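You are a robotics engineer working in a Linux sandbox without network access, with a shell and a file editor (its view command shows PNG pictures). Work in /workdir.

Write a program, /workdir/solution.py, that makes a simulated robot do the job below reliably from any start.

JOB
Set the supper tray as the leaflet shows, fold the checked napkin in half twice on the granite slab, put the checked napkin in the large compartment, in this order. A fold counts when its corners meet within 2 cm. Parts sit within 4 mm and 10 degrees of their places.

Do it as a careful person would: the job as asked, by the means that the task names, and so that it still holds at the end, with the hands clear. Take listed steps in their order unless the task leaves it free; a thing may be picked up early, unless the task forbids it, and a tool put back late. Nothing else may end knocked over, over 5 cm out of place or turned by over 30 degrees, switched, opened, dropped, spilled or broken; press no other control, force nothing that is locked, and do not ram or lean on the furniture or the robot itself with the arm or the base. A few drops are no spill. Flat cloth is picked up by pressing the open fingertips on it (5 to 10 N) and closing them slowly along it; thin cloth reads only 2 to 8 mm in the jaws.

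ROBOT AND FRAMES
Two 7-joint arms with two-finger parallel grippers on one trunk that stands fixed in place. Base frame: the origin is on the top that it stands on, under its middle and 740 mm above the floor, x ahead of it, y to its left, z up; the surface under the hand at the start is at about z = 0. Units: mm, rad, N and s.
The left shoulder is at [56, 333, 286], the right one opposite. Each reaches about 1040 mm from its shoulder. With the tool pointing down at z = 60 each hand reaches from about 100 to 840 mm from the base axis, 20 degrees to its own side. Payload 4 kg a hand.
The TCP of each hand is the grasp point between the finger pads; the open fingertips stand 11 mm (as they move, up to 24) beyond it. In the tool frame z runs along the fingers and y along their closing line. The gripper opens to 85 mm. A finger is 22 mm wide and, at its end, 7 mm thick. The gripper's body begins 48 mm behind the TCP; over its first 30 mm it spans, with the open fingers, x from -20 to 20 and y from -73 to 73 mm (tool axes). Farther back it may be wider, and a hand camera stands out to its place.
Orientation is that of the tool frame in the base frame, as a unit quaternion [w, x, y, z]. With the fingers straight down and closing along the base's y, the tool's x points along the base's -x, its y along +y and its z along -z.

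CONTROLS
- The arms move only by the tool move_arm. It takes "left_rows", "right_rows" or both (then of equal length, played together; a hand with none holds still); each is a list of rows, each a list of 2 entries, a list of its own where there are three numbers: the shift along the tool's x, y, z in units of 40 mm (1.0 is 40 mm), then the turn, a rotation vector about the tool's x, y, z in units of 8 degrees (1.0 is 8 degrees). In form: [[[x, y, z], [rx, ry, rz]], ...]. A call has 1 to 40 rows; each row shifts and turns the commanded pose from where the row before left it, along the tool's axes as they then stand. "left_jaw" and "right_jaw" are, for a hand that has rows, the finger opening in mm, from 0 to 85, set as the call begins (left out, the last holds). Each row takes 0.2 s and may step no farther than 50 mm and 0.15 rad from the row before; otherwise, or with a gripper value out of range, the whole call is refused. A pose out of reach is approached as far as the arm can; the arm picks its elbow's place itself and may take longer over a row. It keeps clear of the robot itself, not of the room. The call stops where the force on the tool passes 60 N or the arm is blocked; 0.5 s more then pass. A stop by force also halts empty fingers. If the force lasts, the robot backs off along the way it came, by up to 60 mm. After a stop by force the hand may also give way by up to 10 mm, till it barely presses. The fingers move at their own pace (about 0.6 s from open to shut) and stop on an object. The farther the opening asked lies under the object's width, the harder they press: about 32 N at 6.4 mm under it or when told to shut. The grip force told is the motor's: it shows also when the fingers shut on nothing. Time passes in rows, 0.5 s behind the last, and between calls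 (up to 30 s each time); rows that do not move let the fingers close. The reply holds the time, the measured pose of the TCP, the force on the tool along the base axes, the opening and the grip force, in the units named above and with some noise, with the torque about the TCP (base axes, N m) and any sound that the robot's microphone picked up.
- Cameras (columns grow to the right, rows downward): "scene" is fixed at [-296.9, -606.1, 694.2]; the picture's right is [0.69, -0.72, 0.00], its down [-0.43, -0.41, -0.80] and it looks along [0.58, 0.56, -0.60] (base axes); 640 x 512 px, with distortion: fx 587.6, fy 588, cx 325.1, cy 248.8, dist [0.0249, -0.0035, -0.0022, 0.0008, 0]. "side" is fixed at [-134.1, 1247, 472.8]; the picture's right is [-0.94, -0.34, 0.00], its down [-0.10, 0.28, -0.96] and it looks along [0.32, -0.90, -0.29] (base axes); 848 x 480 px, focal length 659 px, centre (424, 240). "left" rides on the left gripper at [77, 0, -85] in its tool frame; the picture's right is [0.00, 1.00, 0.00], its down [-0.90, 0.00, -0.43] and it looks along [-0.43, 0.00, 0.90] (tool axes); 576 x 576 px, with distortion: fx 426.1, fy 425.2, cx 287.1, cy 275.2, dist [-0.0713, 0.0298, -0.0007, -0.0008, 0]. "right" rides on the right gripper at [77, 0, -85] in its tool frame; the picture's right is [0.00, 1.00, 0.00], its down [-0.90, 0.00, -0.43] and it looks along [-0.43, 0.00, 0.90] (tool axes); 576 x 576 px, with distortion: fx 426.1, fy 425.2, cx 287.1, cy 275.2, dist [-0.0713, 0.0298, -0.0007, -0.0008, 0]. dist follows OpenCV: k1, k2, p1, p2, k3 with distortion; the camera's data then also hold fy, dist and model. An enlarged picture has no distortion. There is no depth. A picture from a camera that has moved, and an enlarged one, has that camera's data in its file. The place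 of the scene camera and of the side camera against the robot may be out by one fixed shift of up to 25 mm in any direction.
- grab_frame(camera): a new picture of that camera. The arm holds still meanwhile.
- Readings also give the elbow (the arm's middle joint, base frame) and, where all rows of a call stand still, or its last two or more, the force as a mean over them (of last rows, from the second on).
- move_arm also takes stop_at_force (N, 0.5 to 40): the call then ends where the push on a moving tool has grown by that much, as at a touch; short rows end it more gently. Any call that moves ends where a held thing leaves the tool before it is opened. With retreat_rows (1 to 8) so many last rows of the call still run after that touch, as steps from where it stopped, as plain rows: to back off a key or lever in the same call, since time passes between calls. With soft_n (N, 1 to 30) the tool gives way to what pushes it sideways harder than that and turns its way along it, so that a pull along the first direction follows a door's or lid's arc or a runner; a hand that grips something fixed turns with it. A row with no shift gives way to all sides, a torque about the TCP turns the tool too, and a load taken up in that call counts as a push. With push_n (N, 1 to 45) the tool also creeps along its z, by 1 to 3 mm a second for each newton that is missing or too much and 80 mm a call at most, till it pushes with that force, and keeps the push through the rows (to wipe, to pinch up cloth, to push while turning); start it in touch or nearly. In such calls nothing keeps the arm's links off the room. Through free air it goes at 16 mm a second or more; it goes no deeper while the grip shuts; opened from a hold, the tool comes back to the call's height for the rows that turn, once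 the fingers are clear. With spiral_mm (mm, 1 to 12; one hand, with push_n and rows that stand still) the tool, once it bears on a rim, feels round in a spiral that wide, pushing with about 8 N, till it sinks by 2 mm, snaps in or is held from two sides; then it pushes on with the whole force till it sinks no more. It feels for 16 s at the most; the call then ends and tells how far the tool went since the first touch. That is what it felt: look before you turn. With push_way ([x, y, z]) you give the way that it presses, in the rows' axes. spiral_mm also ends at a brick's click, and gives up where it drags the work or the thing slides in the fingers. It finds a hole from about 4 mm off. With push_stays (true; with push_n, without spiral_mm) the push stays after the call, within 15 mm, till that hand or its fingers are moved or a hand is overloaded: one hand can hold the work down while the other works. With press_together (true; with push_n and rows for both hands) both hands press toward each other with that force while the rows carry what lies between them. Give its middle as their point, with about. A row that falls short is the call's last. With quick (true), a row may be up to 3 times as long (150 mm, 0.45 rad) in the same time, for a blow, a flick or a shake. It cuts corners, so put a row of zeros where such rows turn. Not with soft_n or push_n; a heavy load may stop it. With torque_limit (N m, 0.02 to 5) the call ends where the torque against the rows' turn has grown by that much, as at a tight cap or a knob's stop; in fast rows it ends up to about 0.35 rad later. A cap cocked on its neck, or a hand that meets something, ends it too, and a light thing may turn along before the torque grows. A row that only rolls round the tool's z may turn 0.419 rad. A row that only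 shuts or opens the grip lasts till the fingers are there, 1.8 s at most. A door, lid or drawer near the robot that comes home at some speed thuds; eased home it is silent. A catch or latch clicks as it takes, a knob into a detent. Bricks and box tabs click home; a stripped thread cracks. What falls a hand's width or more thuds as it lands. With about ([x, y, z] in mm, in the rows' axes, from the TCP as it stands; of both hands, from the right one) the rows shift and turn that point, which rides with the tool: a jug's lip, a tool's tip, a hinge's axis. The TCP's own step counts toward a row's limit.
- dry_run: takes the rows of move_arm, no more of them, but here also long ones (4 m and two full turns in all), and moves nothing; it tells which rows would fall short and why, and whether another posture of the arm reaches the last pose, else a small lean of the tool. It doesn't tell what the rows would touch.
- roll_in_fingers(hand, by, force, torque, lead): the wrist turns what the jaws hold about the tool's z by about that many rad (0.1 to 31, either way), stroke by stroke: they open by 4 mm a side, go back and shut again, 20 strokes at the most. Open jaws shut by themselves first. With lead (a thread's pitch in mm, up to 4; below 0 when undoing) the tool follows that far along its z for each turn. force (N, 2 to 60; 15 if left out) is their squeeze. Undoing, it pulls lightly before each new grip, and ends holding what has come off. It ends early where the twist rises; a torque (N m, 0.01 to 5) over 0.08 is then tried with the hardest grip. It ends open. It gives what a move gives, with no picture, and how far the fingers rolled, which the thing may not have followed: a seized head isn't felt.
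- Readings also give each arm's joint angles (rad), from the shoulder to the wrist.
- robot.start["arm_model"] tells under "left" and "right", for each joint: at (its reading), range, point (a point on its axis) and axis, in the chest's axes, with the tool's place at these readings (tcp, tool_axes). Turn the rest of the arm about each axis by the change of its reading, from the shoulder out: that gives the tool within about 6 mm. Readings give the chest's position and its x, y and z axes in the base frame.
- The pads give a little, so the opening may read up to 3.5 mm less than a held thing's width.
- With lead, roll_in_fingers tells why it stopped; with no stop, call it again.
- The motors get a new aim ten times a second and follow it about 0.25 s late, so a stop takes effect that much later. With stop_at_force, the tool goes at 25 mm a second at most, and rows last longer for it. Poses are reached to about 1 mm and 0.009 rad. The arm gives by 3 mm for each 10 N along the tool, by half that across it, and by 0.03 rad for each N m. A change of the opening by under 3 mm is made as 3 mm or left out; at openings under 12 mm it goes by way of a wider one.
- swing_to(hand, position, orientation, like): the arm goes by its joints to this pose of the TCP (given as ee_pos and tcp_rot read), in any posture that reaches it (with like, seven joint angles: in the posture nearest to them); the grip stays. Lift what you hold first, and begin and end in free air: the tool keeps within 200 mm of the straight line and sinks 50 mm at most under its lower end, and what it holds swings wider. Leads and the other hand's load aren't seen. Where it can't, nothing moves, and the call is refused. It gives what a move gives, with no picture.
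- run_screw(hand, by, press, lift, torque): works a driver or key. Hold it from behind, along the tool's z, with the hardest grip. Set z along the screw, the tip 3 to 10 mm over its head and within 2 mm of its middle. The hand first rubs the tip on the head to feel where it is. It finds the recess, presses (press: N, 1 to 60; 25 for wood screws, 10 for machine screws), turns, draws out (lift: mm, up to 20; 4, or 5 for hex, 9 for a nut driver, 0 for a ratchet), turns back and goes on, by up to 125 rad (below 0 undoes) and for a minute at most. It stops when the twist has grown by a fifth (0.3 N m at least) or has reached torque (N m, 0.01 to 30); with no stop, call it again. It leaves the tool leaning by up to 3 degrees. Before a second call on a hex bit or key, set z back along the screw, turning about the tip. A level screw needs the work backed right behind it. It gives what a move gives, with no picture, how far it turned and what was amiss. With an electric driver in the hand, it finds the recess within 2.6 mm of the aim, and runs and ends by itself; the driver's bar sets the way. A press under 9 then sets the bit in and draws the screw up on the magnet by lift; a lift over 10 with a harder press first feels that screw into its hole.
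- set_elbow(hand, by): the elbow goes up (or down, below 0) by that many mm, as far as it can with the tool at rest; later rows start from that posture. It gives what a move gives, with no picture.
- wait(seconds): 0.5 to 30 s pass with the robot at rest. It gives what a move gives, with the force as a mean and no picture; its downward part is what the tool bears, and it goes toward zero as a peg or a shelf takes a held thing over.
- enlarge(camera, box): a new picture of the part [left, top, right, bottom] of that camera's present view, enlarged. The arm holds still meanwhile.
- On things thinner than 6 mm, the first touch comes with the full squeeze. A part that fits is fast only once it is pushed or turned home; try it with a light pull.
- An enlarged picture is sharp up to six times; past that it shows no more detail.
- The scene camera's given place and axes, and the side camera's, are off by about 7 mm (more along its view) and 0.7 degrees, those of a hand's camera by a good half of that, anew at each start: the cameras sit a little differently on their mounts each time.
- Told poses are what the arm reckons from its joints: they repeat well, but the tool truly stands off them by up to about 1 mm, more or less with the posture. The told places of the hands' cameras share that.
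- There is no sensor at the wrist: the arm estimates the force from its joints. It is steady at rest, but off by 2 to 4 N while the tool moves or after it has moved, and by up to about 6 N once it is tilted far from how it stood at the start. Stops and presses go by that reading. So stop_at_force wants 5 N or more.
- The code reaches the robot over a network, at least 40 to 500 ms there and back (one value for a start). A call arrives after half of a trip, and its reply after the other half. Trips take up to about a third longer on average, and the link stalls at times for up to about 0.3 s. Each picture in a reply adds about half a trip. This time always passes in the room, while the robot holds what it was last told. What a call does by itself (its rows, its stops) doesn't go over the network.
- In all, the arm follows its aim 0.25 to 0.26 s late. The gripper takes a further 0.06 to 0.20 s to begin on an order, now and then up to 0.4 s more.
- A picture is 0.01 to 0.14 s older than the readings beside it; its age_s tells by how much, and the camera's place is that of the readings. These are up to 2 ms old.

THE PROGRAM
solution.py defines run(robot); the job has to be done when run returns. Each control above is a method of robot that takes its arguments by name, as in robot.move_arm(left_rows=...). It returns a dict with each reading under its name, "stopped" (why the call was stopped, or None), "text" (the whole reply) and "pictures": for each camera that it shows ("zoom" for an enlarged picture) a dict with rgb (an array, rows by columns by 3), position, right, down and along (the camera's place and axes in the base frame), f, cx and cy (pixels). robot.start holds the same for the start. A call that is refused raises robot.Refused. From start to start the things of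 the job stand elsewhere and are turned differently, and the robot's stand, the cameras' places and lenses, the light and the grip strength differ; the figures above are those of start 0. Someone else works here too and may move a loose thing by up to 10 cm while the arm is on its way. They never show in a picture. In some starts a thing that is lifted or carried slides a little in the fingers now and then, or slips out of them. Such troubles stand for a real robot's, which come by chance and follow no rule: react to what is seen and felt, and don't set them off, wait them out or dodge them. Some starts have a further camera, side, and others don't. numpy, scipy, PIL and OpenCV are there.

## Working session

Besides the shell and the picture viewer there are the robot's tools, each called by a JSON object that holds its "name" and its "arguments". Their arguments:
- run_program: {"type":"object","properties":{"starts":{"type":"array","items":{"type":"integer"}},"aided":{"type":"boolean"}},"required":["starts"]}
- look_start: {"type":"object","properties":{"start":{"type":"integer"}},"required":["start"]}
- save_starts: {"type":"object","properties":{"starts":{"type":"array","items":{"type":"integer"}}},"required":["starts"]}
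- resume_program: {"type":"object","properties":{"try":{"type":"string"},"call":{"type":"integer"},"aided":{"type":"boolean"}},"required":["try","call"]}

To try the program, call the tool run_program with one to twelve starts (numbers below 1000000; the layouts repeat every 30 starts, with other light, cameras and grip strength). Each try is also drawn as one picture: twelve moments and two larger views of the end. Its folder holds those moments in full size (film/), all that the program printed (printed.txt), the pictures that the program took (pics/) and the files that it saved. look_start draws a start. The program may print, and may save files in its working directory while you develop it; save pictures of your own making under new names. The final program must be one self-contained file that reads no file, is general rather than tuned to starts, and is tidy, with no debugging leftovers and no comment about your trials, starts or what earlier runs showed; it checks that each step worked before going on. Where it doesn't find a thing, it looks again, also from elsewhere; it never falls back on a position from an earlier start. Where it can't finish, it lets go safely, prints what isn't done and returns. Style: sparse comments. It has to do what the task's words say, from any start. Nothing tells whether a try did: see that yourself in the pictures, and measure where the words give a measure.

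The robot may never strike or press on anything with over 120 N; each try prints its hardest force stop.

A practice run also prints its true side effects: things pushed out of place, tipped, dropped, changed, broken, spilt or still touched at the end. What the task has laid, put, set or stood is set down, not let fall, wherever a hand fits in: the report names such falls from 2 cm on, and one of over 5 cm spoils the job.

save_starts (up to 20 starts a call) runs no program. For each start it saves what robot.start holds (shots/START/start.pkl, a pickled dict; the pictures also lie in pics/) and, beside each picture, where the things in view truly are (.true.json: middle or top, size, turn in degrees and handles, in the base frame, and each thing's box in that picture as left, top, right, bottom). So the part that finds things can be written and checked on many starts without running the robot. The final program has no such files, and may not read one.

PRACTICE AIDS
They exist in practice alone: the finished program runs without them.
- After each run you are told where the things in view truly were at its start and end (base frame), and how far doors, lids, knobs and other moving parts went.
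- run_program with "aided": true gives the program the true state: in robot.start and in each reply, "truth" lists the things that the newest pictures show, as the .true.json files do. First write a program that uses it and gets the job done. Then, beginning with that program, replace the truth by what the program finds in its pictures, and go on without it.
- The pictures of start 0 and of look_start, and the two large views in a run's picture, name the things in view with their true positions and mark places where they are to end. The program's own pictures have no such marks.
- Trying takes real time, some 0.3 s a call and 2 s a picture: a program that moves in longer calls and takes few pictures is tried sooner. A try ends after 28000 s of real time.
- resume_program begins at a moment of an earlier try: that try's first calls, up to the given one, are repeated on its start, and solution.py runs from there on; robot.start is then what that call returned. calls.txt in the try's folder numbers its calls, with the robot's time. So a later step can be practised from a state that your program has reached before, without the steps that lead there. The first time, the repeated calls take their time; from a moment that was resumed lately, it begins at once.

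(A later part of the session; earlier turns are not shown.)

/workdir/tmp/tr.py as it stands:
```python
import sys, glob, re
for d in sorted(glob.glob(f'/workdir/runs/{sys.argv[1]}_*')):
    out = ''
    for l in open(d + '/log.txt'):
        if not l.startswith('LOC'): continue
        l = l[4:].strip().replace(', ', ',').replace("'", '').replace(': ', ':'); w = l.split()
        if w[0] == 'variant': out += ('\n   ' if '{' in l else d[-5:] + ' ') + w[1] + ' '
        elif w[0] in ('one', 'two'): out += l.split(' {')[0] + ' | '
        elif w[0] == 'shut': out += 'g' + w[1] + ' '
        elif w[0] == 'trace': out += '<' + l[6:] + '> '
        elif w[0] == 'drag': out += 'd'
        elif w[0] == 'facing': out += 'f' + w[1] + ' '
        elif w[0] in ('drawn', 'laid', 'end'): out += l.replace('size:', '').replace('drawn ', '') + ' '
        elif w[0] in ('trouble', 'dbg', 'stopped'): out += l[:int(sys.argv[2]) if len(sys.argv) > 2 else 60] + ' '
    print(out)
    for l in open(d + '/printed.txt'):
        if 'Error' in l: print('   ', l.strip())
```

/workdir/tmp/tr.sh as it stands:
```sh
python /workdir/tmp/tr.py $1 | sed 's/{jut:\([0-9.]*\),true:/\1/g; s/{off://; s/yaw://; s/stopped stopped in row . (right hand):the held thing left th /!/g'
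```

{"name": "run_program", "arguments": {"starts": [14769,14802,14843,14865,14890,14930,14947,14984,15022,15048,15086,15107], "aided": true}}

```text
start 14769: the program ran to its end; ended at 541 s after 241 calls; force stops 0; side effects: none; picture: runs/061_start14769/film.png
truly, at the start (base frame, mm): soup cup middle [107.0, -208.0, 34.0], turned 19.0 degrees; soup cup cover middle [346.0, -248.0, 17.0], turned -91.0 degrees; salt pot middle [568.0, -109.0, 27.0], turned 78.0 degrees; pepper pot middle [482.0, -127.0, 27.0], turned -70.0 degrees; relish dish middle [422.0, -176.0, 16.0], turned -74.0 degrees; beech soup spoon middle [200.0, -110.0, 7.0], turned 21.0 degrees; checked napkin middle [371.0, -806.0, 8.0], its own corners [[209.0, -634.0, 9.0], [202.0, -958.0, 9.0], [525.0, -972.0, 9.0], [532.0, -648.0, 9.0]], 100% lying open; granite slab top [371.0, -806.0, 8.0], turned -91.0 degrees; large compartment top [301.0, -404.0, 6.0], turned -91.0 degrees; supper tray middle [357.0, -435.0, 9.0], turned -91.0 degrees; empanada middle [422.0, 59.0, 23.0], turned -88.0 degrees; leaflet middle [650.0, -391.0, 133.0], turned -91.0 degrees; empanada middle [340.0, 60.0, 23.0], turned -97.0 degrees; walnut board middle [340.0, 60.0, 6.0], turned -91.0 degrees; empanada middle [258.0, 61.0, 23.0], turned -86.0 degrees; white pizza box right front ear middle [468.0, 249.0, 2.0], turned to -0.0 degrees (shut 90.0, open 0.0)
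truly, at the end (base frame, mm): soup cup middle [463.0, -349.0, 40.0], turned 23.0 degrees; soup cup cover middle [462.0, -348.0, 84.0], turned -109.0 degrees; salt pot middle [441.0, -495.0, 33.0], turned -89.0 degrees; pepper pot middle [484.0, -542.0, 33.0], turned -90.0 degrees; relish dish middle [463.0, -433.0, 22.0], turned -72.0 degrees; beech soup spoon middle [294.0, -542.0, 13.0], turned -91.0 degrees; checked napkin middle [287.0, -405.0, 13.0], its own corners [[226.0, -495.0, 8.0], [224.0, -486.0, 8.0], [221.0, -480.0, 9.0], [231.0, -483.0, 7.0]], 26% lying open; granite slab top [371.0, -806.0, 8.0], turned -91.0 degrees; large compartment top [301.0, -404.0, 6.0], turned -91.0 degrees; supper tray middle [357.0, -435.0, 9.0], turned -91.0 degrees; leaflet middle [650.0, -391.0, 133.0], turned -91.0 degrees
truly, parts that move: white pizza box right front ear turns from 90 (shut) to 0 (open) degrees: -0 at the start, -0 to -0 on the way, -0 at the end; white pizza box inner wall turns from 90 (shut) to 0 (open) degrees: 0 at the start, 0 to 0 on the way, 0 at the end; white pizza box wall top turns from 90 (shut) to 0 (open) degrees: -0 at the start, -0 to -0 on the way, -0 at the end; white pizza box left front ear turns from 90 (shut) to 0 (open) degrees: -0 at the start, -0 to -0 on the way, -0 at the end

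start 14802: the program ran to its end; ended at 738 s after 333 calls; force stops 0; side effects: none; picture: runs/061_start14802/film.png
truly, at the start (base frame, mm): soup cup middle [121.0, -45.0, 34.0], turned -26.0 degrees; soup cup cover middle [259.0, -2.0, 17.0], turned -118.0 degrees; salt pot middle [594.0, 133.0, 27.0], turned -79.0 degrees; pepper pot middle [515.0, 101.0, 27.0], turned 33.0 degrees; relish dish middle [453.0, -16.0, 16.0], turned -111.0 degrees; beech soup spoon middle [292.0, 63.0, 7.0], turned -116.0 degrees; checked napkin middle [371.0, -594.0, 8.0], its own corners [[209.0, -422.0, 9.0], [202.0, -746.0, 9.0], [525.0, -759.0, 9.0], [532.0, -436.0, 9.0]], 100% lying open; granite slab top [371.0, -593.0, 8.0], turned -91.0 degrees; large compartment top [301.0, -192.0, 6.0], turned -91.0 degrees; supper tray middle [357.0, -223.0, 9.0], turned -91.0 degrees; leaflet middle [646.0, -178.0, 133.0], turned -91.0 degrees; empanada middle [422.0, 271.0, 23.0], turned -88.0 degrees; empanada middle [340.0, 272.0, 23.0], turned -97.0 degrees; walnut board middle [340.0, 272.0, 6.0], turned -91.0 degrees; empanada middle [258.0, 273.0, 23.0], turned -86.0 degrees
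truly, at the end (base frame, mm): soup cup middle [464.0, -137.0, 40.0], turned -55.0 degrees; soup cup cover middle [464.0, -137.0, 84.0], turned -118.0 degrees; salt pot middle [442.0, -282.0, 33.0], turned -91.0 degrees; pepper pot middle [483.0, -329.0, 33.0], turned 30.0 degrees; relish dish middle [462.0, -219.0, 22.0], turned 173.0 degrees; beech soup spoon middle [296.0, -329.0, 13.0], turned -91.0 degrees; checked napkin middle [285.0, -193.0, 12.0], its own corners [[229.0, -286.0, 8.0], [226.0, -282.0, 9.0], [219.0, -270.0, 10.0], [237.0, -279.0, 7.0]], 26% lying open; granite slab top [371.0, -593.0, 8.0], turned -91.0 degrees; large compartment top [301.0, -192.0, 6.0], turned -91.0 degrees; supper tray middle [357.0, -223.0, 9.0], turned -91.0 degrees; leaflet middle [646.0, -178.0, 133.0], turned -91.0 degrees; white pizza box left back ear middle [241.0, 707.0, 2.0], turned to 0.0 degrees (shut 90.0, open 0.0)
truly, parts that move: white pizza box left back ear turns from 90 (shut) to 0 (open) degrees: 0 at the start, 0 to 0 on the way, 0 at the end; white pizza box inner wall turns from 90 (shut) to 0 (open) degrees: 0 at the start, 0 to 0 on the way, 0 at the end; white pizza box wall top turns from 90 (shut) to 0 (open) degrees: -0 at the start, -0 to -0 on the way, -0 at the end; white pizza box left front ear turns from 90 (shut) to 0 (open) degrees: -0 at the start, -0 to -0 on the way, -0 at the end; white pizza box right front ear turns from 90 (shut) to 0 (open) degrees: -0 at the start, -0 to -0 on the way, -0 at the end; white pizza box back wall turns from 90 (shut) to 0 (open) degrees: -0 at the start, -0 to -0 on the way, -0 at the end; white pizza box left side turns from 90 (shut) to 0 (open) degrees: 0 at the start, 0 to 0 on the way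, 0 at the end; white pizza box left lid wing turns from 90 (shut) to 0 (open) degrees: 0 at the start, 0 to 0 on the way, 0 at the end

start 14843: the program ran to its end; ended at 779 s after 316 calls; force stops 0; side effects: none; picture: runs/061_start14843/film.png
truly, at the start (base frame, mm): soup cup middle [100.0, 68.0, 34.0], turned -82.0 degrees; soup cup cover middle [263.0, 34.0, 17.0], turned -61.0 degrees; salt pot middle [514.0, 137.0, 27.0], turned 87.0 degrees; pepper pot middle [450.0, 173.0, 27.0], turned 61.0 degrees; relish dish middle [419.0, 83.0, 16.0], turned -73.0 degrees; beech soup spoon middle [273.0, 144.0, 7.0], turned -67.0 degrees; checked napkin middle [371.0, -524.0, 8.0], its own corners [[209.0, -352.0, 9.0], [202.0, -675.0, 9.0], [525.0, -689.0, 9.0], [532.0, -365.0, 9.0]], 100% lying open; granite slab top [371.0, -523.0, 8.0], turned -91.0 degrees; large compartment top [301.0, -122.0, 6.0], turned -91.0 degrees; leaflet middle [646.0, -107.0, 133.0], turned -91.0 degrees; supper tray middle [357.0, -152.0, 9.0], turned -91.0 degrees
truly, at the end (base frame, mm): soup cup middle [465.0, -66.0, 40.0], turned -113.0 degrees; soup cup cover middle [466.0, -65.0, 84.0], turned -98.0 degrees; salt pot middle [443.0, -211.0, 33.0], turned 28.0 degrees; pepper pot middle [484.0, -260.0, 33.0], turned -91.0 degrees; relish dish middle [463.0, -150.0, 22.0], turned -145.0 degrees; beech soup spoon middle [295.0, -259.0, 13.0], turned -91.0 degrees; checked napkin middle [308.0, -119.0, 12.0], its own corners [[379.0, -197.0, 14.0], [377.0, -204.0, 11.0], [377.0, -195.0, 8.0], [372.0, -191.0, 7.0]], 27% lying open; granite slab top [371.0, -523.0, 8.0], turned -91.0 degrees; large compartment top [302.0, -122.0, 6.0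], turned -91.0 degrees; supper tray middle [358.0, -153.0, 9.0], turned -91.0 degrees; leaflet middle [646.0, -107.0, 133.0], turned -91.0 degrees
truly, parts that move: white pizza box left front ear turns from 90 (shut) to 0 (open) degrees: -0 at the start, -0 to -0 on the way, -0 at the end; white pizza box inner wall turns from 90 (shut) to 0 (open) degrees: 0 at the start, 0 to 0 on the way, 0 at the end; white pizza box wall top turns from 90 (shut) to 0 (open) degrees: -0 at the start, -0 to -0 on the way, -0 at the end; white pizza box left side turns from 90 (shut) to 0 (open) degrees: 0 at the start, 0 to 0 on the way, 0 at the end; white pizza box left lid wing turns from 90 (shut) to 0 (open) degrees: 0 at the start, 0 to 0 on the way, 0 at the end; white pizza box front wall turns from 90 (shut) to 0 (open) degrees: -0 at the start, -0 to -0 on the way, -0 at the end; white pizza box right side turns from 90 (shut) to 0 (open) degrees: 0 at the start, 0 to 0 on the way, 0 at the end

start 14865: the program ran to its end; ended at 777 s after 289 calls; force stops 0; side effects: none; picture: runs/061_start14865/film.png
truly, at the start (base frame, mm): soup cup middle [212.0, 354.0, 34.0], turned -113.0 degrees; soup cup cover middle [351.0, 317.0, 17.0], turned -88.0 degrees; salt pot middle [479.0, 436.0, 27.0], turned 11.0 degrees; pepper pot middle [508.0, 508.0, 27.0], turned -35.0 degrees; relish dish middle [418.0, 386.0, 16.0], turned -73.0 degrees; beech soup spoon middle [293.0, 458.0, 7.0], turned -82.0 degrees; checked napkin middle [371.0, -241.0, 8.0], its own corners [[209.0, -69.0, 9.0], [202.0, -392.0, 9.0], [525.0, -406.0, 9.0], [532.0, -82.0, 9.0]], 100% lying open; granite slab top [371.0, -240.0, 8.0], turned -91.0 degrees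; large compartment top [301.0, 161.0, 6.0], turned -91.0 degrees; empanada middle [258.0, 627.0, 23.0], turned -86.0 degrees; empanada middle [340.0, 626.0, 23.0], turned -97.0 degrees; walnut board middle [340.0, 626.0, 6.0], turned -91.0 degrees; empanada middle [422.0, 624.0, 23.0], turned -88.0 degrees; supper tray middle [357.0, 130.0, 9.0], turned -91.0 degrees; white pizza box inner wall middle [352.0, 764.0, 2.0], turned to 0.0 degrees (shut 90.0, open 0.0); white pizza box left front ear middle [237.0, 818.0, 2.0], turned to -0.0 degrees (shut 90.0, open 0.0)
truly, at the end (base frame, mm): soup cup middle [462.0, 217.0, 40.0], turned -143.0 degrees; soup cup cover middle [463.0, 217.0, 84.0], turned -88.0 degrees; salt pot middle [441.0, 71.0, 33.0], turned 28.0 degrees; pepper pot middle [484.0, 24.0, 33.0], turned -91.0 degrees; relish dish middle [462.0, 135.0, 22.0], turned -64.0 degrees; beech soup spoon middle [293.0, 169.0, 13.0], turned -97.0 degrees; checked napkin middle [314.0, 162.0, 17.0], its own corners [[387.0, 82.0, 9.0], [383.0, 85.0, 8.0], [377.0, 80.0, 8.0], [377.0, 84.0, 7.0]], 26% lying open; granite slab top [371.0, -240.0, 8.0], turned -91.0 degrees; large compartment top [301.0, 161.0, 6.0], turned -91.0 degrees; supper tray middle [357.0, 131.0, 9.0], turned -91.0 degrees; leaflet middle [646.0, 176.0, 133.0], turned -91.0 degrees
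truly, parts that move: white pizza box inner wall turns from 90 (shut) to 0 (open) degrees: 0 at the start, 0 to 0 on the way, 0 at the end; white pizza box left front ear turns from 90 (shut) to 0 (open) degrees: -0 at the start, -0 to -0 on the way, -0 at the end; white pizza box wall top turns from 90 (shut) to 0 (open) degrees: -0 at the start, -0 to -0 on the way, -0 at the end; white pizza box right front ear turns from 90 (shut) to 0 (open) degrees: -0 at the start, -0 to -0 on the way, -0 at the end; white pizza box left side turns from 90 (shut) to 0 (open) degrees: 0 at the start, 0 to 0 on the way, 0 at the end

start 14890: the program ran to its end; ended at 664 s after 308 calls; force stops 0; side effects: none; picture: runs/061_start14890/film.png
truly, at the start (base frame, mm): soup cup middle [258.0, 459.0, 34.0], turned -129.0 degrees; soup cup cover middle [184.0, 398.0, 17.0], turned -63.0 degrees; salt pot middle [528.0, 585.0, 27.0], turned 156.0 degrees; pepper pot middle [509.0, 483.0, 27.0], turned 81.0 degrees; relish dish middle [392.0, 382.0, 16.0], turned -75.0 degrees; beech soup spoon middle [277.0, 522.0, 7.0], turned -83.0 degrees; checked napkin middle [371.0, -170.0, 8.0], its own corners [[209.0, 2.0, 9.0], [202.0, -322.0, 9.0], [525.0, -335.0, 9.0], [532.0, -12.0, 9.0]], 100% lying open; granite slab top [371.0, -169.0, 8.0], turned -91.0 degrees; large compartment top [301.0, 232.0, 6.0], turned -91.0 degrees; empanada middle [422.0, 695.0, 23.0], turned -88.0 degrees; empanada middle [340.0, 696.0, 23.0], turned -97.0 degrees; supper tray middle [357.0, 201.0, 9.0], turned -91.0 degrees; walnut board middle [340.0, 696.0, 6.0], turned -91.0 degrees; empanada middle [258.0, 698.0, 23.0], turned -86.0 degrees; leaflet middle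 [646.0, 247.0, 133.0], turned -91.0 degrees; white pizza box inner wall middle [352.0, 834.0, 2.0], turned to 0.0 degrees (shut 90.0, open 0.0)
truly, at the end (base frame, mm): soup cup middle [462.0, 287.0, 40.0], turned -137.0 degrees; soup cup cover middle [462.0, 287.0, 84.0], turned -60.0 degrees; salt pot middle [422.0, 211.0, 37.0], turned 153.0 degrees; pepper pot middle [483.0, 93.0, 33.0], turned -92.0 degrees; relish dish middle [463.0, 204.0, 22.0], turned -107.0 degrees; beech soup spoon middle [295.0, 94.0, 13.0], turned -92.0 degrees; checked napkin middle [310.0, 234.0, 9.0], its own corners [[385.0, 151.0, 9.0], [381.0, 154.0, 8.0], [375.0, 149.0, 7.0], [379.0, 156.0, 7.0]], 28% lying open; granite slab top [371.0, -169.0, 8.0], turned -91.0 degrees; large compartment top [301.0, 232.0, 6.0], turned -91.0 degrees; supper tray middle [357.0, 201.0, 9.0], turned -91.0 degrees; leaflet middle [646.0, 247.0, 133.0], turned -91.0 degrees; empanada middle [258.0, 698.0, 23.0], turned -86.0 degrees
truly, parts that move: white pizza box inner wall turns from 90 (shut) to 0 (open) degrees: 0 at the start, 0 to 0 on the way, 0 at the end; white pizza box wall top turns from 90 (shut) to 0 (open) degrees: -0 at the start, -0 to -0 on the way, -0 at the end; white pizza box right front ear turns from 90 (shut) to 0 (open) degrees: -0 at the start, -0 to -0 on the way, -0 at the end; white pizza box front wall turns from 90 (shut) to 0 (open) degrees: -0 at the start, -0 to -0 on the way, -0 at the end; white pizza box left front ear turns from 90 (shut) to 0 (open) degrees: -0 at the start, -0 to -0 on the way, -0 at the end

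start 14930: the program ran to its end; ended at 662 s after 270 calls; force stops 0; side effects: none; picture: runs/061_start14930/film.png
truly, at the start (base frame, mm): soup cup middle [174.0, 371.0, 34.0], turned -120.0 degrees; soup cup cover middle [350.0, 382.0, 17.0], turned -114.0 degrees; salt pot middle [532.0, 478.0, 27.0], turned -162.0 degrees; pepper pot middle [555.0, 573.0, 27.0], turned -180.0 degrees; relish dish middle [481.0, 415.0, 16.0], turned -60.0 degrees; beech soup spoon middle [251.0, 483.0, 7.0], turned -98.0 degrees; checked napkin middle [407.0, -205.0, 8.0], its own corners [[244.0, -33.0, 9.0], [237.0, -357.0, 9.0], [560.0, -370.0, 9.0], [567.0, -47.0, 9.0]], 100% lying open; granite slab top [406.0, -205.0, 8.0], turned -91.0 degrees; large compartment top [336.0, 197.0, 6.0], turned -91.0 degrees; supper tray middle [392.0, 166.0, 9.0], turned -91.0 degrees; empanada middle [457.0, 660.0, 23.0], turned -88.0 degrees; leaflet middle [682.0, 211.0, 133.0], turned -91.0 degrees; empanada middle [375.0, 661.0, 23.0], turned -97.0 degrees; walnut board middle [375.0, 661.0, 6.0], turned -91.0 degrees; empanada middle [293.0, 662.0, 23.0], turned -86.0 degrees
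truly, at the end (base frame, mm): soup cup middle [496.0, 251.0, 40.0], turned -152.0 degrees; soup cup cover middle [495.0, 252.0, 84.0], turned -142.0 degrees; salt pot middle [476.0, 106.0, 33.0], turned 31.0 degrees; pepper pot middle [518.0, 59.0, 33.0], turned 151.0 degrees; relish dish middle [496.0, 170.0, 22.0], turned -60.0 degrees; beech soup spoon middle [329.0, 59.0, 13.0], turned -90.0 degrees; checked napkin middle [348.0, 193.0, 11.0], its own corners [[427.0, 116.0, 10.0], [419.0, 111.0, 8.0], [416.0, 112.0, 8.0], [417.0, 118.0, 7.0]], 26% lying open; granite slab top [406.0, -205.0, 8.0], turned -91.0 degrees; large compartment top [335.0, 196.0, 6.0], turned -90.0 degrees; supper tray middle [391.0, 165.0, 9.0], turned -90.0 degrees; leaflet middle [682.0, 211.0, 133.0], turned -91.0 degrees
truly, parts that move: white pizza box inner wall turns from 90 (shut) to 0 (open) degrees: 0 at the start, 0 to 0 on the way, 0 at the end; white pizza box right front ear turns from 90 (shut) to 0 (open) degrees: -0 at the start, -0 to -0 on the way, -0 at the end; white pizza box wall top turns from 90 (shut) to 0 (open) degrees: -0 at the start, -0 to -0 on the way, -0 at the end; white pizza box left front ear turns from 90 (shut) to 0 (open) degrees: -0 at the start, -0 to -0 on the way, -0 at the end

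start 14947: the program ran to its end; ended at 570 s after 249 calls; force stops 0; side effects: none; picture: runs/061_start14947/film.png
truly, at the start (base frame, mm): soup cup middle [195.0, 393.0, 34.0], turned -91.0 degrees; soup cup cover middle [359.0, 448.0, 17.0], turned -61.0 degrees; salt pot middle [471.0, 526.0, 27.0], turned -104.0 degrees; pepper pot middle [545.0, 609.0, 27.0], turned -119.0 degrees; relish dish middle [511.0, 457.0, 16.0], turned -95.0 degrees; beech soup spoon middle [264.0, 553.0, 7.0], turned -97.0 degrees; checked napkin middle [407.0, -135.0, 8.0], its own corners [[244.0, 37.0, 9.0], [237.0, -286.0, 9.0], [560.0, -300.0, 9.0], [567.0, 24.0, 9.0]], 100% lying open; granite slab top [406.0, -134.0, 8.0], turned -91.0 degrees; large compartment top [336.0, 267.0, 6.0], turned -91.0 degrees; supper tray middle [392.0, 236.0, 9.0], turned -91.0 degrees; leaflet middle [682.0, 282.0, 133.0], turned -91.0 degrees; empanada middle [375.0, 732.0, 23.0], turned -97.0 degrees; empanada middle [457.0, 730.0, 23.0], turned -88.0 degrees; walnut board middle [375.0, 732.0, 6.0], turned -91.0 degrees; empanada middle [293.0, 733.0, 23.0], turned -86.0 degrees
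truly, at the end (base frame, mm): soup cup middle [499.0, 323.0, 40.0], turned -121.0 degrees; soup cup cover middle [499.0, 324.0, 84.0], turned -92.0 degrees; salt pot middle [478.0, 177.0, 33.0], turned -91.0 degrees; pepper pot middle [520.0, 130.0, 33.0], turned 149.0 degrees; relish dish middle [497.0, 239.0, 22.0], turned -132.0 degrees; beech soup spoon middle [329.0, 130.0, 13.0], turned -91.0 degrees; checked napkin middle [344.0, 271.0, 10.0], its own corners [[423.0, 191.0, 8.0], [417.0, 191.0, 8.0], [414.0, 187.0, 7.0], [407.0, 190.0, 7.0]], 28% lying open; granite slab top [406.0, -134.0, 8.0], turned -91.0 degrees; large compartment top [336.0, 268.0, 6.0], turned -91.0 degrees; supper tray middle [393.0, 237.0, 9.0], turned -91.0 degrees; leaflet middle [682.0, 282.0, 133.0], turned -91.0 degrees
truly, parts that move: white pizza box inner wall turns from 90 (shut) to 0 (open) degrees: 0 at the start, 0 to 0 on the way, 0 at the end; white pizza box wall top turns from 90 (shut) to 0 (open) degrees: -0 at the start, -0 to -0 on the way, -0 at the end; white pizza box right front ear turns from 90 (shut) to 0 (open) degrees: -0 at the start, -0 to -0 on the way, -0 at the end; white pizza box left front ear turns from 90 (shut) to 0 (open) degrees: -0 at the start, -0 to -0 on the way, -0 at the end

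start 14984: the program ran to its end; ended at 962 s after 278 calls; force stops 0; side effects: none; picture: runs/061_start14984/film.png
truly, at the start (base frame, mm): soup cup middle [97.0, -179.0, 34.0], turned -37.0 degrees; soup cup cover middle [307.0, -244.0, 17.0], turned -122.0 degrees; salt pot middle [528.0, -63.0, 27.0], turned 163.0 degrees; pepper pot middle [450.0, -117.0, 27.0], turned -31.0 degrees; relish dish middle [458.0, -218.0, 16.0], turned -88.0 degrees; beech soup spoon middle [292.0, -150.0, 7.0], turned -113.0 degrees; checked napkin middle [371.0, -806.0, 8.0], its own corners [[209.0, -634.0, 9.0], [202.0, -958.0, 9.0], [525.0, -972.0, 9.0], [532.0, -648.0, 9.0]], 100% lying open; granite slab top [371.0, -806.0, 8.0], turned -91.0 degrees; large compartment top [301.0, -404.0, 6.0], turned -91.0 degrees; leaflet middle [646.0, -390.0, 133.0], turned -91.0 degrees; supper tray middle [357.0, -435.0, 9.0], turned -91.0 degrees; empanada middle [422.0, 59.0, 23.0], turned -88.0 degrees; empanada middle [340.0, 60.0, 23.0], turned -97.0 degrees; walnut board middle [340.0, 60.0, 6.0], turned -91.0 degrees; empanada middle [258.0, 61.0, 23.0], turned -86.0 degrees; white pizza box inner wall middle [352.0, 198.0, 2.0], turned to 0.0 degrees (shut 90.0, open 0.0)
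truly, at the end (base frame, mm): soup cup middle [463.0, -348.0, 40.0], turned -92.0 degrees; soup cup cover middle [462.0, -348.0, 84.0], turned -134.0 degrees; salt pot middle [441.0, -495.0, 33.0], turned 150.0 degrees; pepper pot middle [335.0, -434.0, 21.0], turned -109.0 degrees; relish dish middle [462.0, -431.0, 22.0], turned -31.0 degrees; beech soup spoon middle [292.0, -150.0, 7.0], turned -113.0 degrees; checked napkin middle [286.0, -404.0, 17.0], its own corners [[218.0, -491.0, 7.0], [221.0, -490.0, 8.0], [216.0, -477.0, 9.0], [232.0, -486.0, 7.0]], 25% lying open; granite slab top [371.0, -806.0, 8.0], turned -91.0 degrees; large compartment top [301.0, -404.0, 6.0], turned -91.0 degrees; supper tray middle [357.0, -435.0, 9.0], turned -91.0 degrees; leaflet middle [646.0, -390.0, 133.0], turned -91.0 degrees
truly, parts that move: white pizza box inner wall turns from 90 (shut) to 0 (open) degrees: 0 at the start, 0 to 0 on the way, 0 at the end; white pizza box wall top turns from 90 (shut) to 0 (open) degrees: -0 at the start, -0 to -0 on the way, -0 at the end; white pizza box front wall turns from 90 (shut) to 0 (open) degrees: -0 at the start, -0 to -0 on the way, -0 at the end; white pizza box left front ear turns from 90 (shut) to 0 (open) degrees: -0 at the start, -0 to -0 on the way, -0 at the end; white pizza box left lid wing turns from 90 (shut) to 0 (open) degrees: 0 at the start, 0 to 0 on the way, 0 at the end; white pizza box lid flap turns from 90 (shut) to 0 (open) degrees: 0 at the start, 0 to 0 on the way, 0 at the end; white pizza box lid turns from 90 (shut) to 0 (open) degrees: 0 at the start, 0 to 0 on the way, 0 at the end; white pizza box left back ear turns from 90 (shut) to 0 (open) degrees: 0 at the start, 0 to 0 on the way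, 0 at the end

start 15022: the program ran to its end; ended at 694 s after 287 calls; force stops 0; side effects: none; picture: runs/061_start15022/film.png
truly, at the start (base frame, mm): soup cup middle [120.0, -70.0, 34.0], turned -105.0 degrees; soup cup cover middle [257.0, 24.0, 17.0], turned -81.0 degrees; salt pot middle [445.0, 122.0, 27.0], turned -149.0 degrees; pepper pot middle [578.0, 142.0, 27.0], turned -150.0 degrees; relish dish middle [476.0, 1.0, 16.0], turned -73.0 degrees; beech soup spoon middle [237.0, 124.0, 7.0], turned -114.0 degrees; checked napkin middle [371.0, -594.0, 8.0], its own corners [[209.0, -422.0, 9.0], [202.0, -746.0, 9.0], [525.0, -759.0, 9.0], [532.0, -436.0, 9.0]], 100% lying open; granite slab top [371.0, -593.0, 8.0], turned -91.0 degrees; large compartment top [301.0, -192.0, 6.0], turned -91.0 degrees; leaflet middle [646.0, -178.0, 133.0], turned -91.0 degrees; supper tray middle [357.0, -223.0, 9.0], turned -91.0 degrees; empanada middle [422.0, 271.0, 23.0], turned -88.0 degrees
truly, at the end (base frame, mm): soup cup middle [465.0, -137.0, 40.0], turned -130.0 degrees; soup cup cover middle [465.0, -136.0, 84.0], turned -75.0 degrees; salt pot middle [442.0, -284.0, 33.0], turned 149.0 degrees; pepper pot middle [482.0, -331.0, 33.0], turned 150.0 degrees; relish dish middle [463.0, -220.0, 22.0], turned -101.0 degrees; beech soup spoon middle [295.0, -329.0, 13.0], turned -92.0 degrees; checked napkin middle [287.0, -193.0, 12.0], its own corners [[226.0, -287.0, 8.0], [230.0, -277.0, 9.0], [227.0, -271.0, 10.0], [233.0, -278.0, 7.0]], 26% lying open; granite slab top [371.0, -593.0, 8.0], turned -91.0 degrees; large compartment top [302.0, -192.0, 6.0], turned -91.0 degrees; supper tray middle [358.0,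 -223.0, 9.0], turned -91.0 degrees; leaflet middle [646.0, -178.0, 133.0], turned -91.0 degrees
truly, parts that move: white pizza box inner wall turns from 90 (shut) to 0 (open) degrees: 0 at the start, 0 to 0 on the way, 0 at the end; white pizza box wall top turns from 90 (shut) to 0 (open) degrees: -0 at the start, -0 to -0 on the way, -0 at the end; white pizza box right front ear turns from 90 (shut) to 0 (open) degrees: -0 at the start, -0 to -0 on the way, -0 at the end; white pizza box front wall turns from 90 (shut) to 0 (open) degrees: -0 at the start, -0 to -0 on the way, -0 at the end; white pizza box back wall turns from 90 (shut) to 0 (open) degrees: -0 at the start, -0 to -0 on the way, -0 at the end; white pizza box lid turns from 90 (shut) to 0 (open) degrees: 0 at the start, 0 to 0 on the way, 0 at the end; white pizza box right back ear turns from 90 (shut) to 0 (open) degrees: 0 at the start, 0 to 0 on the way, 0 at the end; white pizza box right side turns from 90 (shut) to 0 (open) degrees: 0 at the start, 0 to 0 on the way, 0 at the end

start 15048: the program ran to its end; ended at 596 s after 278 calls; force stops 0; side effects: none; picture: runs/061_start15048/film.png
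truly, at the start (base frame, mm): soup cup middle [207.0, 328.0, 34.0], turned -82.0 degrees; soup cup cover middle [355.0, 345.0, 17.0], turned -91.0 degrees; salt pot middle [494.0, 542.0, 27.0], turned 135.0 degrees; pepper pot middle [522.0, 461.0, 27.0], turned -80.0 degrees; relish dish middle [453.0, 375.0, 16.0], turned -82.0 degrees; beech soup spoon middle [167.0, 442.0, 7.0], turned -54.0 degrees; checked napkin middle [371.0, -241.0, 8.0], its own corners [[209.0, -69.0, 9.0], [202.0, -392.0, 9.0], [525.0, -406.0, 9.0], [532.0, -82.0, 9.0]], 100% lying open; granite slab top [371.0, -240.0, 8.0], turned -91.0 degrees; large compartment top [301.0, 161.0, 6.0], turned -91.0 degrees; empanada middle [340.0, 626.0, 23.0], turned -97.0 degrees; white pizza box inner wall middle [352.0, 764.0, 2.0], turned to 0.0 degrees (shut 90.0, open 0.0); empanada middle [258.0, 627.0, 23.0], turned -86.0 degrees; white pizza box wall top middle [352.0, 791.0, 2.0], turned to -0.0 degrees (shut 90.0, open 0.0); white pizza box front wall middle [353.0, 818.0, 2.0], turned to -0.0 degrees (shut 90.0, open 0.0); walnut board middle [340.0, 626.0, 6.0], turned -91.0 degrees; white pizza box left front ear middle [237.0, 818.0, 2.0], turned to -0.0 degrees (shut 90.0, open 0.0)
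truly, at the end (base frame, mm): soup cup middle [463.0, 216.0, 40.0], turned -140.0 degrees; soup cup cover middle [464.0, 216.0, 84.0], turned -108.0 degrees; salt pot middle [442.0, 71.0, 33.0], turned 30.0 degrees; pepper pot middle [484.0, 23.0, 33.0], turned -90.0 degrees; relish dish middle [462.0, 135.0, 22.0], turned -69.0 degrees; beech soup spoon middle [295.0, 25.0, 13.0], turned -91.0 degrees; checked napkin middle [307.0, 161.0, 11.0], its own corners [[386.0, 82.0, 7.0], [381.0, 81.0, 7.0], [377.0, 78.0, 7.0], [368.0, 83.0, 7.0]], 27% lying open; granite slab top [371.0, -240.0, 8.0], turned -91.0 degrees; large compartment top [301.0, 161.0, 6.0], turned -91.0 degrees; supper tray middle [357.0, 130.0, 9.0], turned -91.0 degrees; leaflet middle [646.0, 176.0, 133.0], turned -91.0 degrees
truly, parts that move: white pizza box inner wall turns from 90 (shut) to 0 (open) degrees: 0 at the start, 0 to 0 on the way, 0 at the end; white pizza box wall top turns from 90 (shut) to 0 (open) degrees: -0 at the start, -0 to -0 on the way, -0 at the end; white pizza box front wall turns from 90 (shut) to 0 (open) degrees: -0 at the start, -0 to -0 on the way, -0 at the end; white pizza box left front ear turns from 90 (shut) to 0 (open) degrees: -0 at the start, -0 to -0 on the way, -0 at the end; white pizza box right front ear turns from 90 (shut) to 0 (open) degrees: -0 at the start, -0 to -0 on the way, -0 at the end

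start 15086: the program ran to its end; ended at 817 s after 293 calls; force stops 0; side effects: none; picture: runs/061_start15086/film.png
truly, at the start (base frame, mm): soup cup middle [155.0, -86.0, 34.0], turned -70.0 degrees; soup cup cover middle [416.0, -2.0, 17.0], turned -118.0 degrees; salt pot middle [424.0, 116.0, 27.0], turned -150.0 degrees; pepper pot middle [484.0, 66.0, 27.0], turned -64.0 degrees; relish dish middle [564.0, 147.0, 16.0], turned -78.0 degrees; beech soup spoon middle [161.0, 123.0, 7.0], turned 74.0 degrees; checked napkin middle [371.0, -594.0, 8.0], its own corners [[209.0, -422.0, 9.0], [202.0, -746.0, 9.0], [525.0, -759.0, 9.0], [532.0, -436.0, 9.0]], 100% lying open; granite slab top [371.0, -593.0, 8.0], turned -91.0 degrees; large compartment top [301.0, -192.0, 6.0], turned -91.0 degrees; leaflet middle [646.0, -178.0, 133.0], turned -91.0 degrees; supper tray middle [357.0, -223.0, 9.0], turned -91.0 degrees; empanada middle [422.0, 271.0, 23.0], turned -88.0 degrees; empanada middle [340.0, 272.0, 23.0], turned -97.0 degrees
truly, at the end (base frame, mm): soup cup middle [465.0, -138.0, 40.0], turned -83.0 degrees; soup cup cover middle [465.0, -137.0, 84.0], turned -148.0 degrees; salt pot middle [443.0, -283.0, 33.0], turned -90.0 degrees; pepper pot middle [497.0, -340.0, 30.0], turned -6.0 degrees; relish dish middle [462.0, -221.0, 22.0], turned -149.0 degrees; beech soup spoon middle [161.0, 123.0, 7.0], turned 74.0 degrees; checked napkin middle [290.0, -192.0, 9.0], its own corners [[227.0, -281.0, 7.0], [225.0, -280.0, 8.0], [223.0, -272.0, 9.0], [239.0, -275.0, 7.0]], 28% lying open; granite slab top [371.0, -593.0, 8.0], turned -91.0 degrees; large compartment top [301.0, -193.0, 6.0], turned -91.0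 degrees; supper tray middle [357.0, -224.0, 9.0], turned -91.0 degrees; leaflet middle [646.0, -178.0, 133.0], turned -91.0 degrees
truly, parts that move: white pizza box inner wall turns from 90 (shut) to 0 (open) degrees: 0 at the start, 0 to 0 on the way, 0 at the end; white pizza box right front ear turns from 90 (shut) to 0 (open) degrees: -0 at the start, -0 to -0 on the way, -0 at the end; white pizza box left back ear turns from 90 (shut) to 0 (open) degrees: 0 at the start, 0 to 0 on the way, 0 at the end; white pizza box wall top turns from 90 (shut) to 0 (open) degrees: -0 at the start, -0 to -0 on the way, -0 at the end; white pizza box front wall turns from 90 (shut) to 0 (open) degrees: -0 at the start, -0 to -0 on the way, -0 at the end; white pizza box left lid wing turns from 90 (shut) to 0 (open) degrees: 0 at the start, 0 to 0 on the way, 0 at the end; white pizza box left side turns from 90 (shut) to 0 (open) degrees: 0 at the start, 0 to 0 on the way, 0 at the end; white pizza box back wall turns from 90 (shut) to 0 (open) degrees: -0 at the start, -0 to -0 on the way, -0 at the end

start 15107: the program ran to its end; ended at 586 s after 256 calls; force stops 0; side effects: none; picture: runs/061_start15107/film.png
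truly, at the start (base frame, mm): soup cup middle [207.0, 451.0, 34.0], turned -71.0 degrees; soup cup cover middle [358.0, 411.0, 17.0], turned -105.0 degrees; salt pot middle [522.0, 486.0, 27.0], turned -59.0 degrees; pepper pot middle [457.0, 512.0, 27.0], turned 115.0 degrees; relish dish middle [511.0, 577.0, 16.0], turned -92.0 degrees; beech soup spoon middle [325.0, 449.0, 7.0], turned -61.0 degrees; checked napkin middle [371.0, -170.0, 8.0], its own corners [[209.0, 2.0, 9.0], [202.0, -322.0, 9.0], [525.0, -335.0, 9.0], [532.0, -12.0, 9.0]], 100% lying open; granite slab top [371.0, -169.0, 8.0], turned -91.0 degrees; large compartment top [301.0, 232.0, 6.0], turned -91.0 degrees; supper tray middle [357.0, 201.0, 9.0], turned -91.0 degrees; empanada middle [422.0, 695.0, 23.0], turned -88.0 degrees; leaflet middle [646.0, 247.0, 133.0], turned -91.0 degrees; empanada middle [340.0, 696.0, 23.0], turned -97.0 degrees; walnut board middle [340.0, 696.0, 6.0], turned -91.0 degrees; empanada middle [258.0, 698.0, 23.0], turned -86.0 degrees
truly, at the end (base frame, mm): soup cup middle [464.0, 287.0, 40.0], turned -98.0 degrees; soup cup cover middle [463.0, 288.0, 84.0], turned -136.0 degrees; salt pot middle [443.0, 141.0, 33.0], turned -91.0 degrees; pepper pot middle [483.0, 94.0, 33.0], turned 30.0 degrees; relish dish middle [463.0, 203.0, 22.0], turned -89.0 degrees; beech soup spoon middle [296.0, 93.0, 13.0], turned -90.0 degrees; checked napkin middle [307.0, 233.0, 11.0], its own corners [[385.0, 153.0, 8.0], [380.0, 154.0, 8.0], [374.0, 149.0, 8.0], [374.0, 154.0, 7.0]], 27% lying open; granite slab top [371.0, -169.0, 8.0], turned -91.0 degrees; large compartment top [301.0, 232.0, 6.0], turned -91.0 degrees; supper tray middle [357.0, 201.0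, 9.0], turned -91.0 degrees; leaflet middle [646.0, 247.0, 133.0], turned -91.0 degrees; empanada middle [258.0, 698.0, 23.0], turned -86.0 degrees
truly, parts that move: white pizza box inner wall turns from 90 (shut) to 0 (open) degrees: 0 at the start, 0 to 0 on the way, 0 at the end; white pizza box wall top turns from 90 (shut) to 0 (open) degrees: -0 at the start, -0 to -0 on the way, -0 at the end; white pizza box right front ear turns from 90 (shut) to 0 (open) degrees: -0 at the start, -0 to -0 on the way, -0 at the end
```

```bash
cd /workdir; bash tmp/tr.sh 061; for d in runs/061_*; do echo "== $d"; grep -E 'LOC (INJECT|FAILED|loosen|tray done|trouble|refused|put|take|plan_move)' $d/log.txt | cut -c5-110 | tr '\n' ';' | cut -c1-900; echo; done
```

```text
g1.7 one [-1,4] [8,3] t27 | g2.0 two [1,1] [7,-3] [3,6] sp 10 t55 | f-91 g2.8 end [3,-6] [5,-15] [10,-3] sp 16 t39 [-15,-1],ext:94,[158,159]} 
dbg right clear [79,78,78,78,78,79] strain [0.57,1.13,1.13,1 dbg right clear [79,78,78,78,78,79] strain [0.52,0.97,0.97,0 trouble in loosen the arm cant reach there dbg right clear [79,78,78,78,78,79] strain [0.58,1.1,1.1,1.1 dbg right clear [79,78,78,78,78,79] strain [0.53,0.98,0.98,0 trouble in loosen the arm cant reach there dbg right clear [79,78,78,78,78,79] strain [0.58,1.1,1.1,1.1 dbg right clear [79,78,78,78,78,79] strain [0.53,0.97,0.98,0 trouble in loosen the arm cant reach there dbg right clear [79,78,78,78,78,79] strain [0.58,1.08,1.08,1 dbg right clear [79,78,78,78,78,79] strain [0.54,0.98,0.98,0 trouble in loosen the arm cant reach there dbg right clear [79,79,79,79,79,79] strain [0.59,1.08,1.08,1 dbg right clear [79,79,79,79,79,79] strain [0.54,0.99,0.99,0 trouble in loosen the arm cant reach there g1.7 one [-4,3] [11,0] t27 | g2.0 two [8,4] [6,0] [4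,11] sp 12 t36 | f-90 g2.4 !f-90 g2.7 end [7,-12] [10,-16] [18,-9] sp 20 t32 [-16,-2],ext:105,[155,159]} 
g1.6 one [1,5] [5,4] t26 | g2.1 two [8,6] [1,-3] [-6,2] sp 15 t37 | f-91 g3.2 end [-7,-2] [2,-2] [6,-7] sp 14 t38 [6,0],ext:86,[159,158]} 
g1.7 one [-4,6] [1,5] t26 | g2.1 two [-3,5] [4,9] [-2,9] sp 10 t32 | f-91 g2.7 end [3,-4] [-2,-10] [2,-10] sp 10 t48 [12,1],ext:95,[155,160]} 
g1.6 one [-3,7] [-2,7] t26 | g1.9 two [-4,4] [3,8] [-4,5] sp 9 t32 | f-90 g2.9 end [3,-4] [-2,-10] [5,-6] sp 10 t28 [10,1],ext:92,[159,159]} 
g1.7 one [-4,5] [1,4] t26 | g2.1 two [6,7] [0,6] [-5,7] sp 11 t33 | f-90 g2.7 end [-5,-8] [-4,-11] [2,-10] sp 12 t26 [13,-4],ext:91,[156,158]} 
g1.6 one [-2,3] [8,2] t26 | g2.1 two [1,4] [4,3] [1,11] sp 11 t31 | f-90 g2.8 end [0,-6] [-4,-9] [-1,-16] sp 16 t29 [7,2],ext:93,[157,160]} 
g1.8 one [-3,0] [13,-2] t27 | g2.1 two [12,3] [11,-2] [7,11] sp 14 t35 | f-91 g2.8 end [5,-13] [2,-14] [16,-9] sp 18 t60 [-15,0],ext:96,[152,161]} 
g1.5 one [-3,4] [8,1] t27 | g2.0 two [1,1] [7,-8] [4,2] sp 11 t64 | f-90 g2.8 end [3,-6] [-1,-16] [6,-7] sp 16 t30 [-14,-2],ext:104,[154,160]} 
stopped stopped in row 3 (left hand):it sank and bears again g1.5 one [-3,2] [8,1] t26 | g2.0 two [1,4] [3,7] [0,15] sp 15 t32 | f-91 g3.2 end [-1,-5] [-4,-9] [1,-18] sp 18 t28 [6,-1],ext:87,[158,159]} 
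g1.5 one [1,2] [13,1] t27 | g1.9 two [9,0] [9,1] [6,15] sp 16 t34 | f-90 g3.0 end [2,-8] [4,-9] [16,-3] sp 16 t28 [-12,0],ext:105,[160,162]} 
g1.5 one [-3,5] [2,4] t26 | g2.0 two [-2,5] [4,9] [-2,10] sp 10 t32 | f-90 g2.7 end [1,-5] [-4,-11] [1,-11] sp 12 t37 [6,1],ext:85,[161,159]} 
== runs/061_start14769
INJECT cup 36 39 [ 74.1 129.9 100.2] 5.3;put cup False #38;INJECT spoon 19 25 [-74.9 -30.2  62.3] 0.0;put spoon False #141;take spoon (False, 29.7, array([-3.7, -2.3, 13.3])) #145;tray done 384.2;

== runs/061_start14802
take cover (False, 43.9, array([15.3, -7.1,  0. ])) #41;INJECT cover 3 25 [-163.8  245.9   77.4] 0.0;put cover False #60;INJECT dish 17 25 [15.  33.1 87.1] 0.0;put dish False #93;INJECT salt 18 40 [112.7 186.7  87.6] 0.0;put salt False #136;INJECT spoon 23 26 [-61.5 -88.9  61.6] 0.0;put spoon False #185;trouble in loosen the arm can't reach there;take spoon (False, 29.9, array([-0.5,  0. ,  2. ])) #192;trouble in loosen the arm can't reach there;take spoon (False, 30.3, array([-1.4,  0.1,  2. ])) #199;trouble in loosen the arm can't reach there;take spoon (False, 22.4, array([-2.2,  0.5,  0. ])) #206;trouble in loosen the arm can't reach there;take spoon (False, 29.6, array([-0.9,  0.2,  0. ])) #214;trouble in loosen the arm can't reach there;tray done 532.9;

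== runs/061_start14843
take cup (False, 30.4, array([-18.8, -89.3,   0. ])) #26;INJECT cup 13 40 [-147.6  333.7   99.8] 0.0;put cup False #42;INJECT dish 26 30 [ 69.3 -12.6  69.8] 0.0;put dish False #89;take dish (False, 72.5, array([6.5, 0.1, 9.5])) #93;INJECT pepper 11 32 [-13.4 147.6  73.3] 23.2;put pepper False #141;plan_move pepper none #143;plan_move pepper none #143;plan_move pepper none #143;plan_move pepper none #143;plan_move pepper none #143;put pepper False #157;plan_move pepper none #159;put pepper False #184;tray done 555.1;

== runs/061_start14865
INJECT dish 22 27 [ 49.1  19.8 113.7] 0.0;put dish False #73;take dish (False, 72.0, array([ 6.3, -0.3, 10.1])) #77;INJECT spoon 19 28 [-60.4  10.7  62.4] 0.0;put spoon False #148;take spoon (False, 30.4, array([-4.9, -0. ,  9.4])) #152;take spoon (False, 30.0, array([-0.4,  1.4,  0. ])) #156;take spoon (False, 30.4, array([-6.4, -0. , 10.2])) #168;take spoon (False, 30.4, array([-0.2, -1. ,  0. ])) #176;take spoon (False, 29.6, array([-6.1,  0.7, 10.4])) #182;take spoon (False, 30.4, array([0.1, 1.5, 1.8])) #186;take spoon (False, 30.4, array([-6.7, -0.2,  9.8])) #192;take spoon (False, 30.4, array([-0.3, -1. ,  0. ])) #200;take spoon (False, 30.4, array([-5.9,  0.2, 10.3])) #208;FAILED the spoon doesn't sit in its place;tray done 598.9;

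== runs/061_start14890
INJECT cup 15 23 [ -0.4 149.7 101.9] 5.5;put cup False #41;take cup (False, 30.0, array([-2.8, 10. , 17. ])) #47;INJECT dish 17 22 [60.1  9.3 99.7] 0.0;put dish False #96;INJECT salt 34 39 [62.5 -9.4 87. ] 0.0;put salt False #128;plan_move salt none #130;plan_move salt none #130;plan_move salt none #130;plan_move salt none #130;plan_move salt none #130;plan_move salt none #132;plan_move salt none #132;plan_move salt none #132;plan_move salt none #132;plan_move salt none #132;plan_move salt none #134;plan_move salt none #134;plan_move salt none #134;plan_move salt none #134;plan_move salt none #134;plan_move salt none #136;plan_move salt none #136;plan_move salt none #136;plan_move salt none #136;plan_move salt none #136;plan_move salt none #138;plan_move salt none #138;plan_move salt none #138;plan_move salt none #138;plan_move salt none #138;plan_move salt none #140;plan_move salt none 

== runs/061_start14930
INJECT cup 5 21 [-129.8  132.8  100.8] 0.0;put cup False #43;INJECT spoon 23 29 [-71.4 -43.8  62. ] 0.0;put spoon False #148;take spoon (False, 30.4, array([-5.7,  0.7, 14.1])) #152;take spoon (False, 30.0, array([-2.1,  2.9, 14.1])) #162;tray done 466.0;

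== runs/061_start14947
INJECT dish 8 25 [-13.1 134.1  71.1] 0.0;put dish False #78;tray done 359.5;

== runs/061_start14984
plan_move cup none #24;plan_move cup none #24;plan_move cup none #26;plan_move cup none #26;put cup False #51;INJECT cover 3 16 [-19.6 143.1  79.8] 0.0;put cover False #86;take cover (False, 44.4, array([-0.2, -5.9, 18.4])) #92;INJECT dish 17 30 [-6.2 60.7 86.4] 0.0;put dish False #125;INJECT pepper 13 40 [ 94.2 318.4  67.6] 0.0;put pepper False #177;plan_move pepper none #179;plan_move pepper none #179;plan_move pepper none #179;plan_move pepper none #179;plan_move pepper none #179;plan_move pepper none #179;plan_move pepper none #179;plan_move pepper none #179;plan_move pepper none #179;plan_move pepper none #179;plan_move pepper none #179;plan_move pepper none #179;plan_move pepper none #179;plan_move pepper none #179;plan_move pepper none #179;plan_move pepper none #179;plan_move pepper none #179;plan_move pepper none #179;put pepper False #191;plan_move pepper none #193;plan_move pe

== runs/061_start15022
refused swing_to it found no way there; nothing moved;INJECT cup 8 40 [-182.4  182.9  100. ] 0.0;put cup False #37;INJECT salt 28 40 [ 12.2 130.2  88.4] 0.0;put salt False #102;INJECT spoon 24 30 [-67.9 -41.6  60.7] 0.0;put spoon False #182;take spoon (False, 29.5, array([-2.1, -0.1, 10.3])) #186;tray done 517.5;

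== runs/061_start15048
take cup (False, 30.0, array([ -2.3, -30.5,   0. ])) #30;INJECT cover 3 14 [ 26.5 182.4  92.3] 0.0;put cover False #62;INJECT dish 10 29 [ 46.8 154.5 112.2] 0.0;put dish False #95;INJECT spoon 21 31 [-69.6  34.3  62.4] 0.0;put spoon False #164;take spoon (False, 30.0, array([-0.3, -0.3,  7.8])) #168;tray done 408.7;

== runs/061_start15086
INJECT cup 3 26 [-211.9  174.1   99.6] 0.0;put cup False #34;INJECT cover 3 14 [ 71.5 188.2  92.3] 0.0;put cover False #65;INJECT dish 6 40 [163.1 306.8 112.9] 0.0;put dish False #108;INJECT salt 24 40 [ 17.2 173.1  70.2] 0.0;put salt False #139;plan_move salt none #141;put salt False #156;take pepper (False, 54.4, array([ -17.5, -214.2,   13.9])) #206;plan_move pepper none #208;plan_move pepper none #208;plan_move pepper none #208;plan_move pepper none #208;plan_move pepper none #208;plan_move pepper none #208;plan_move pepper none #208;plan_move pepper none #208;plan_move pepper none #208;plan_move pepper none #208;plan_move pepper none #208;plan_move pepper none #208;plan_move pepper none #208;plan_move pepper none #208;plan_move pepper none #208;plan_move pepper none #208;plan_move pepper none #208;plan_move pepper none #208;plan_move pepper none #208;plan_move pepper none #210;plan_

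== runs/061_start15107
INJECT cover 3 16 [-10.2 154.1  77.1] 0.0;put cover False #58;take spoon (False, 29.9, array([-82.2,  13.4,   0. ])) #132;INJECT spoon 14 26 [-51.   73.5  59.4] 0.0;put spoon False #147;tray done 402.9;
```

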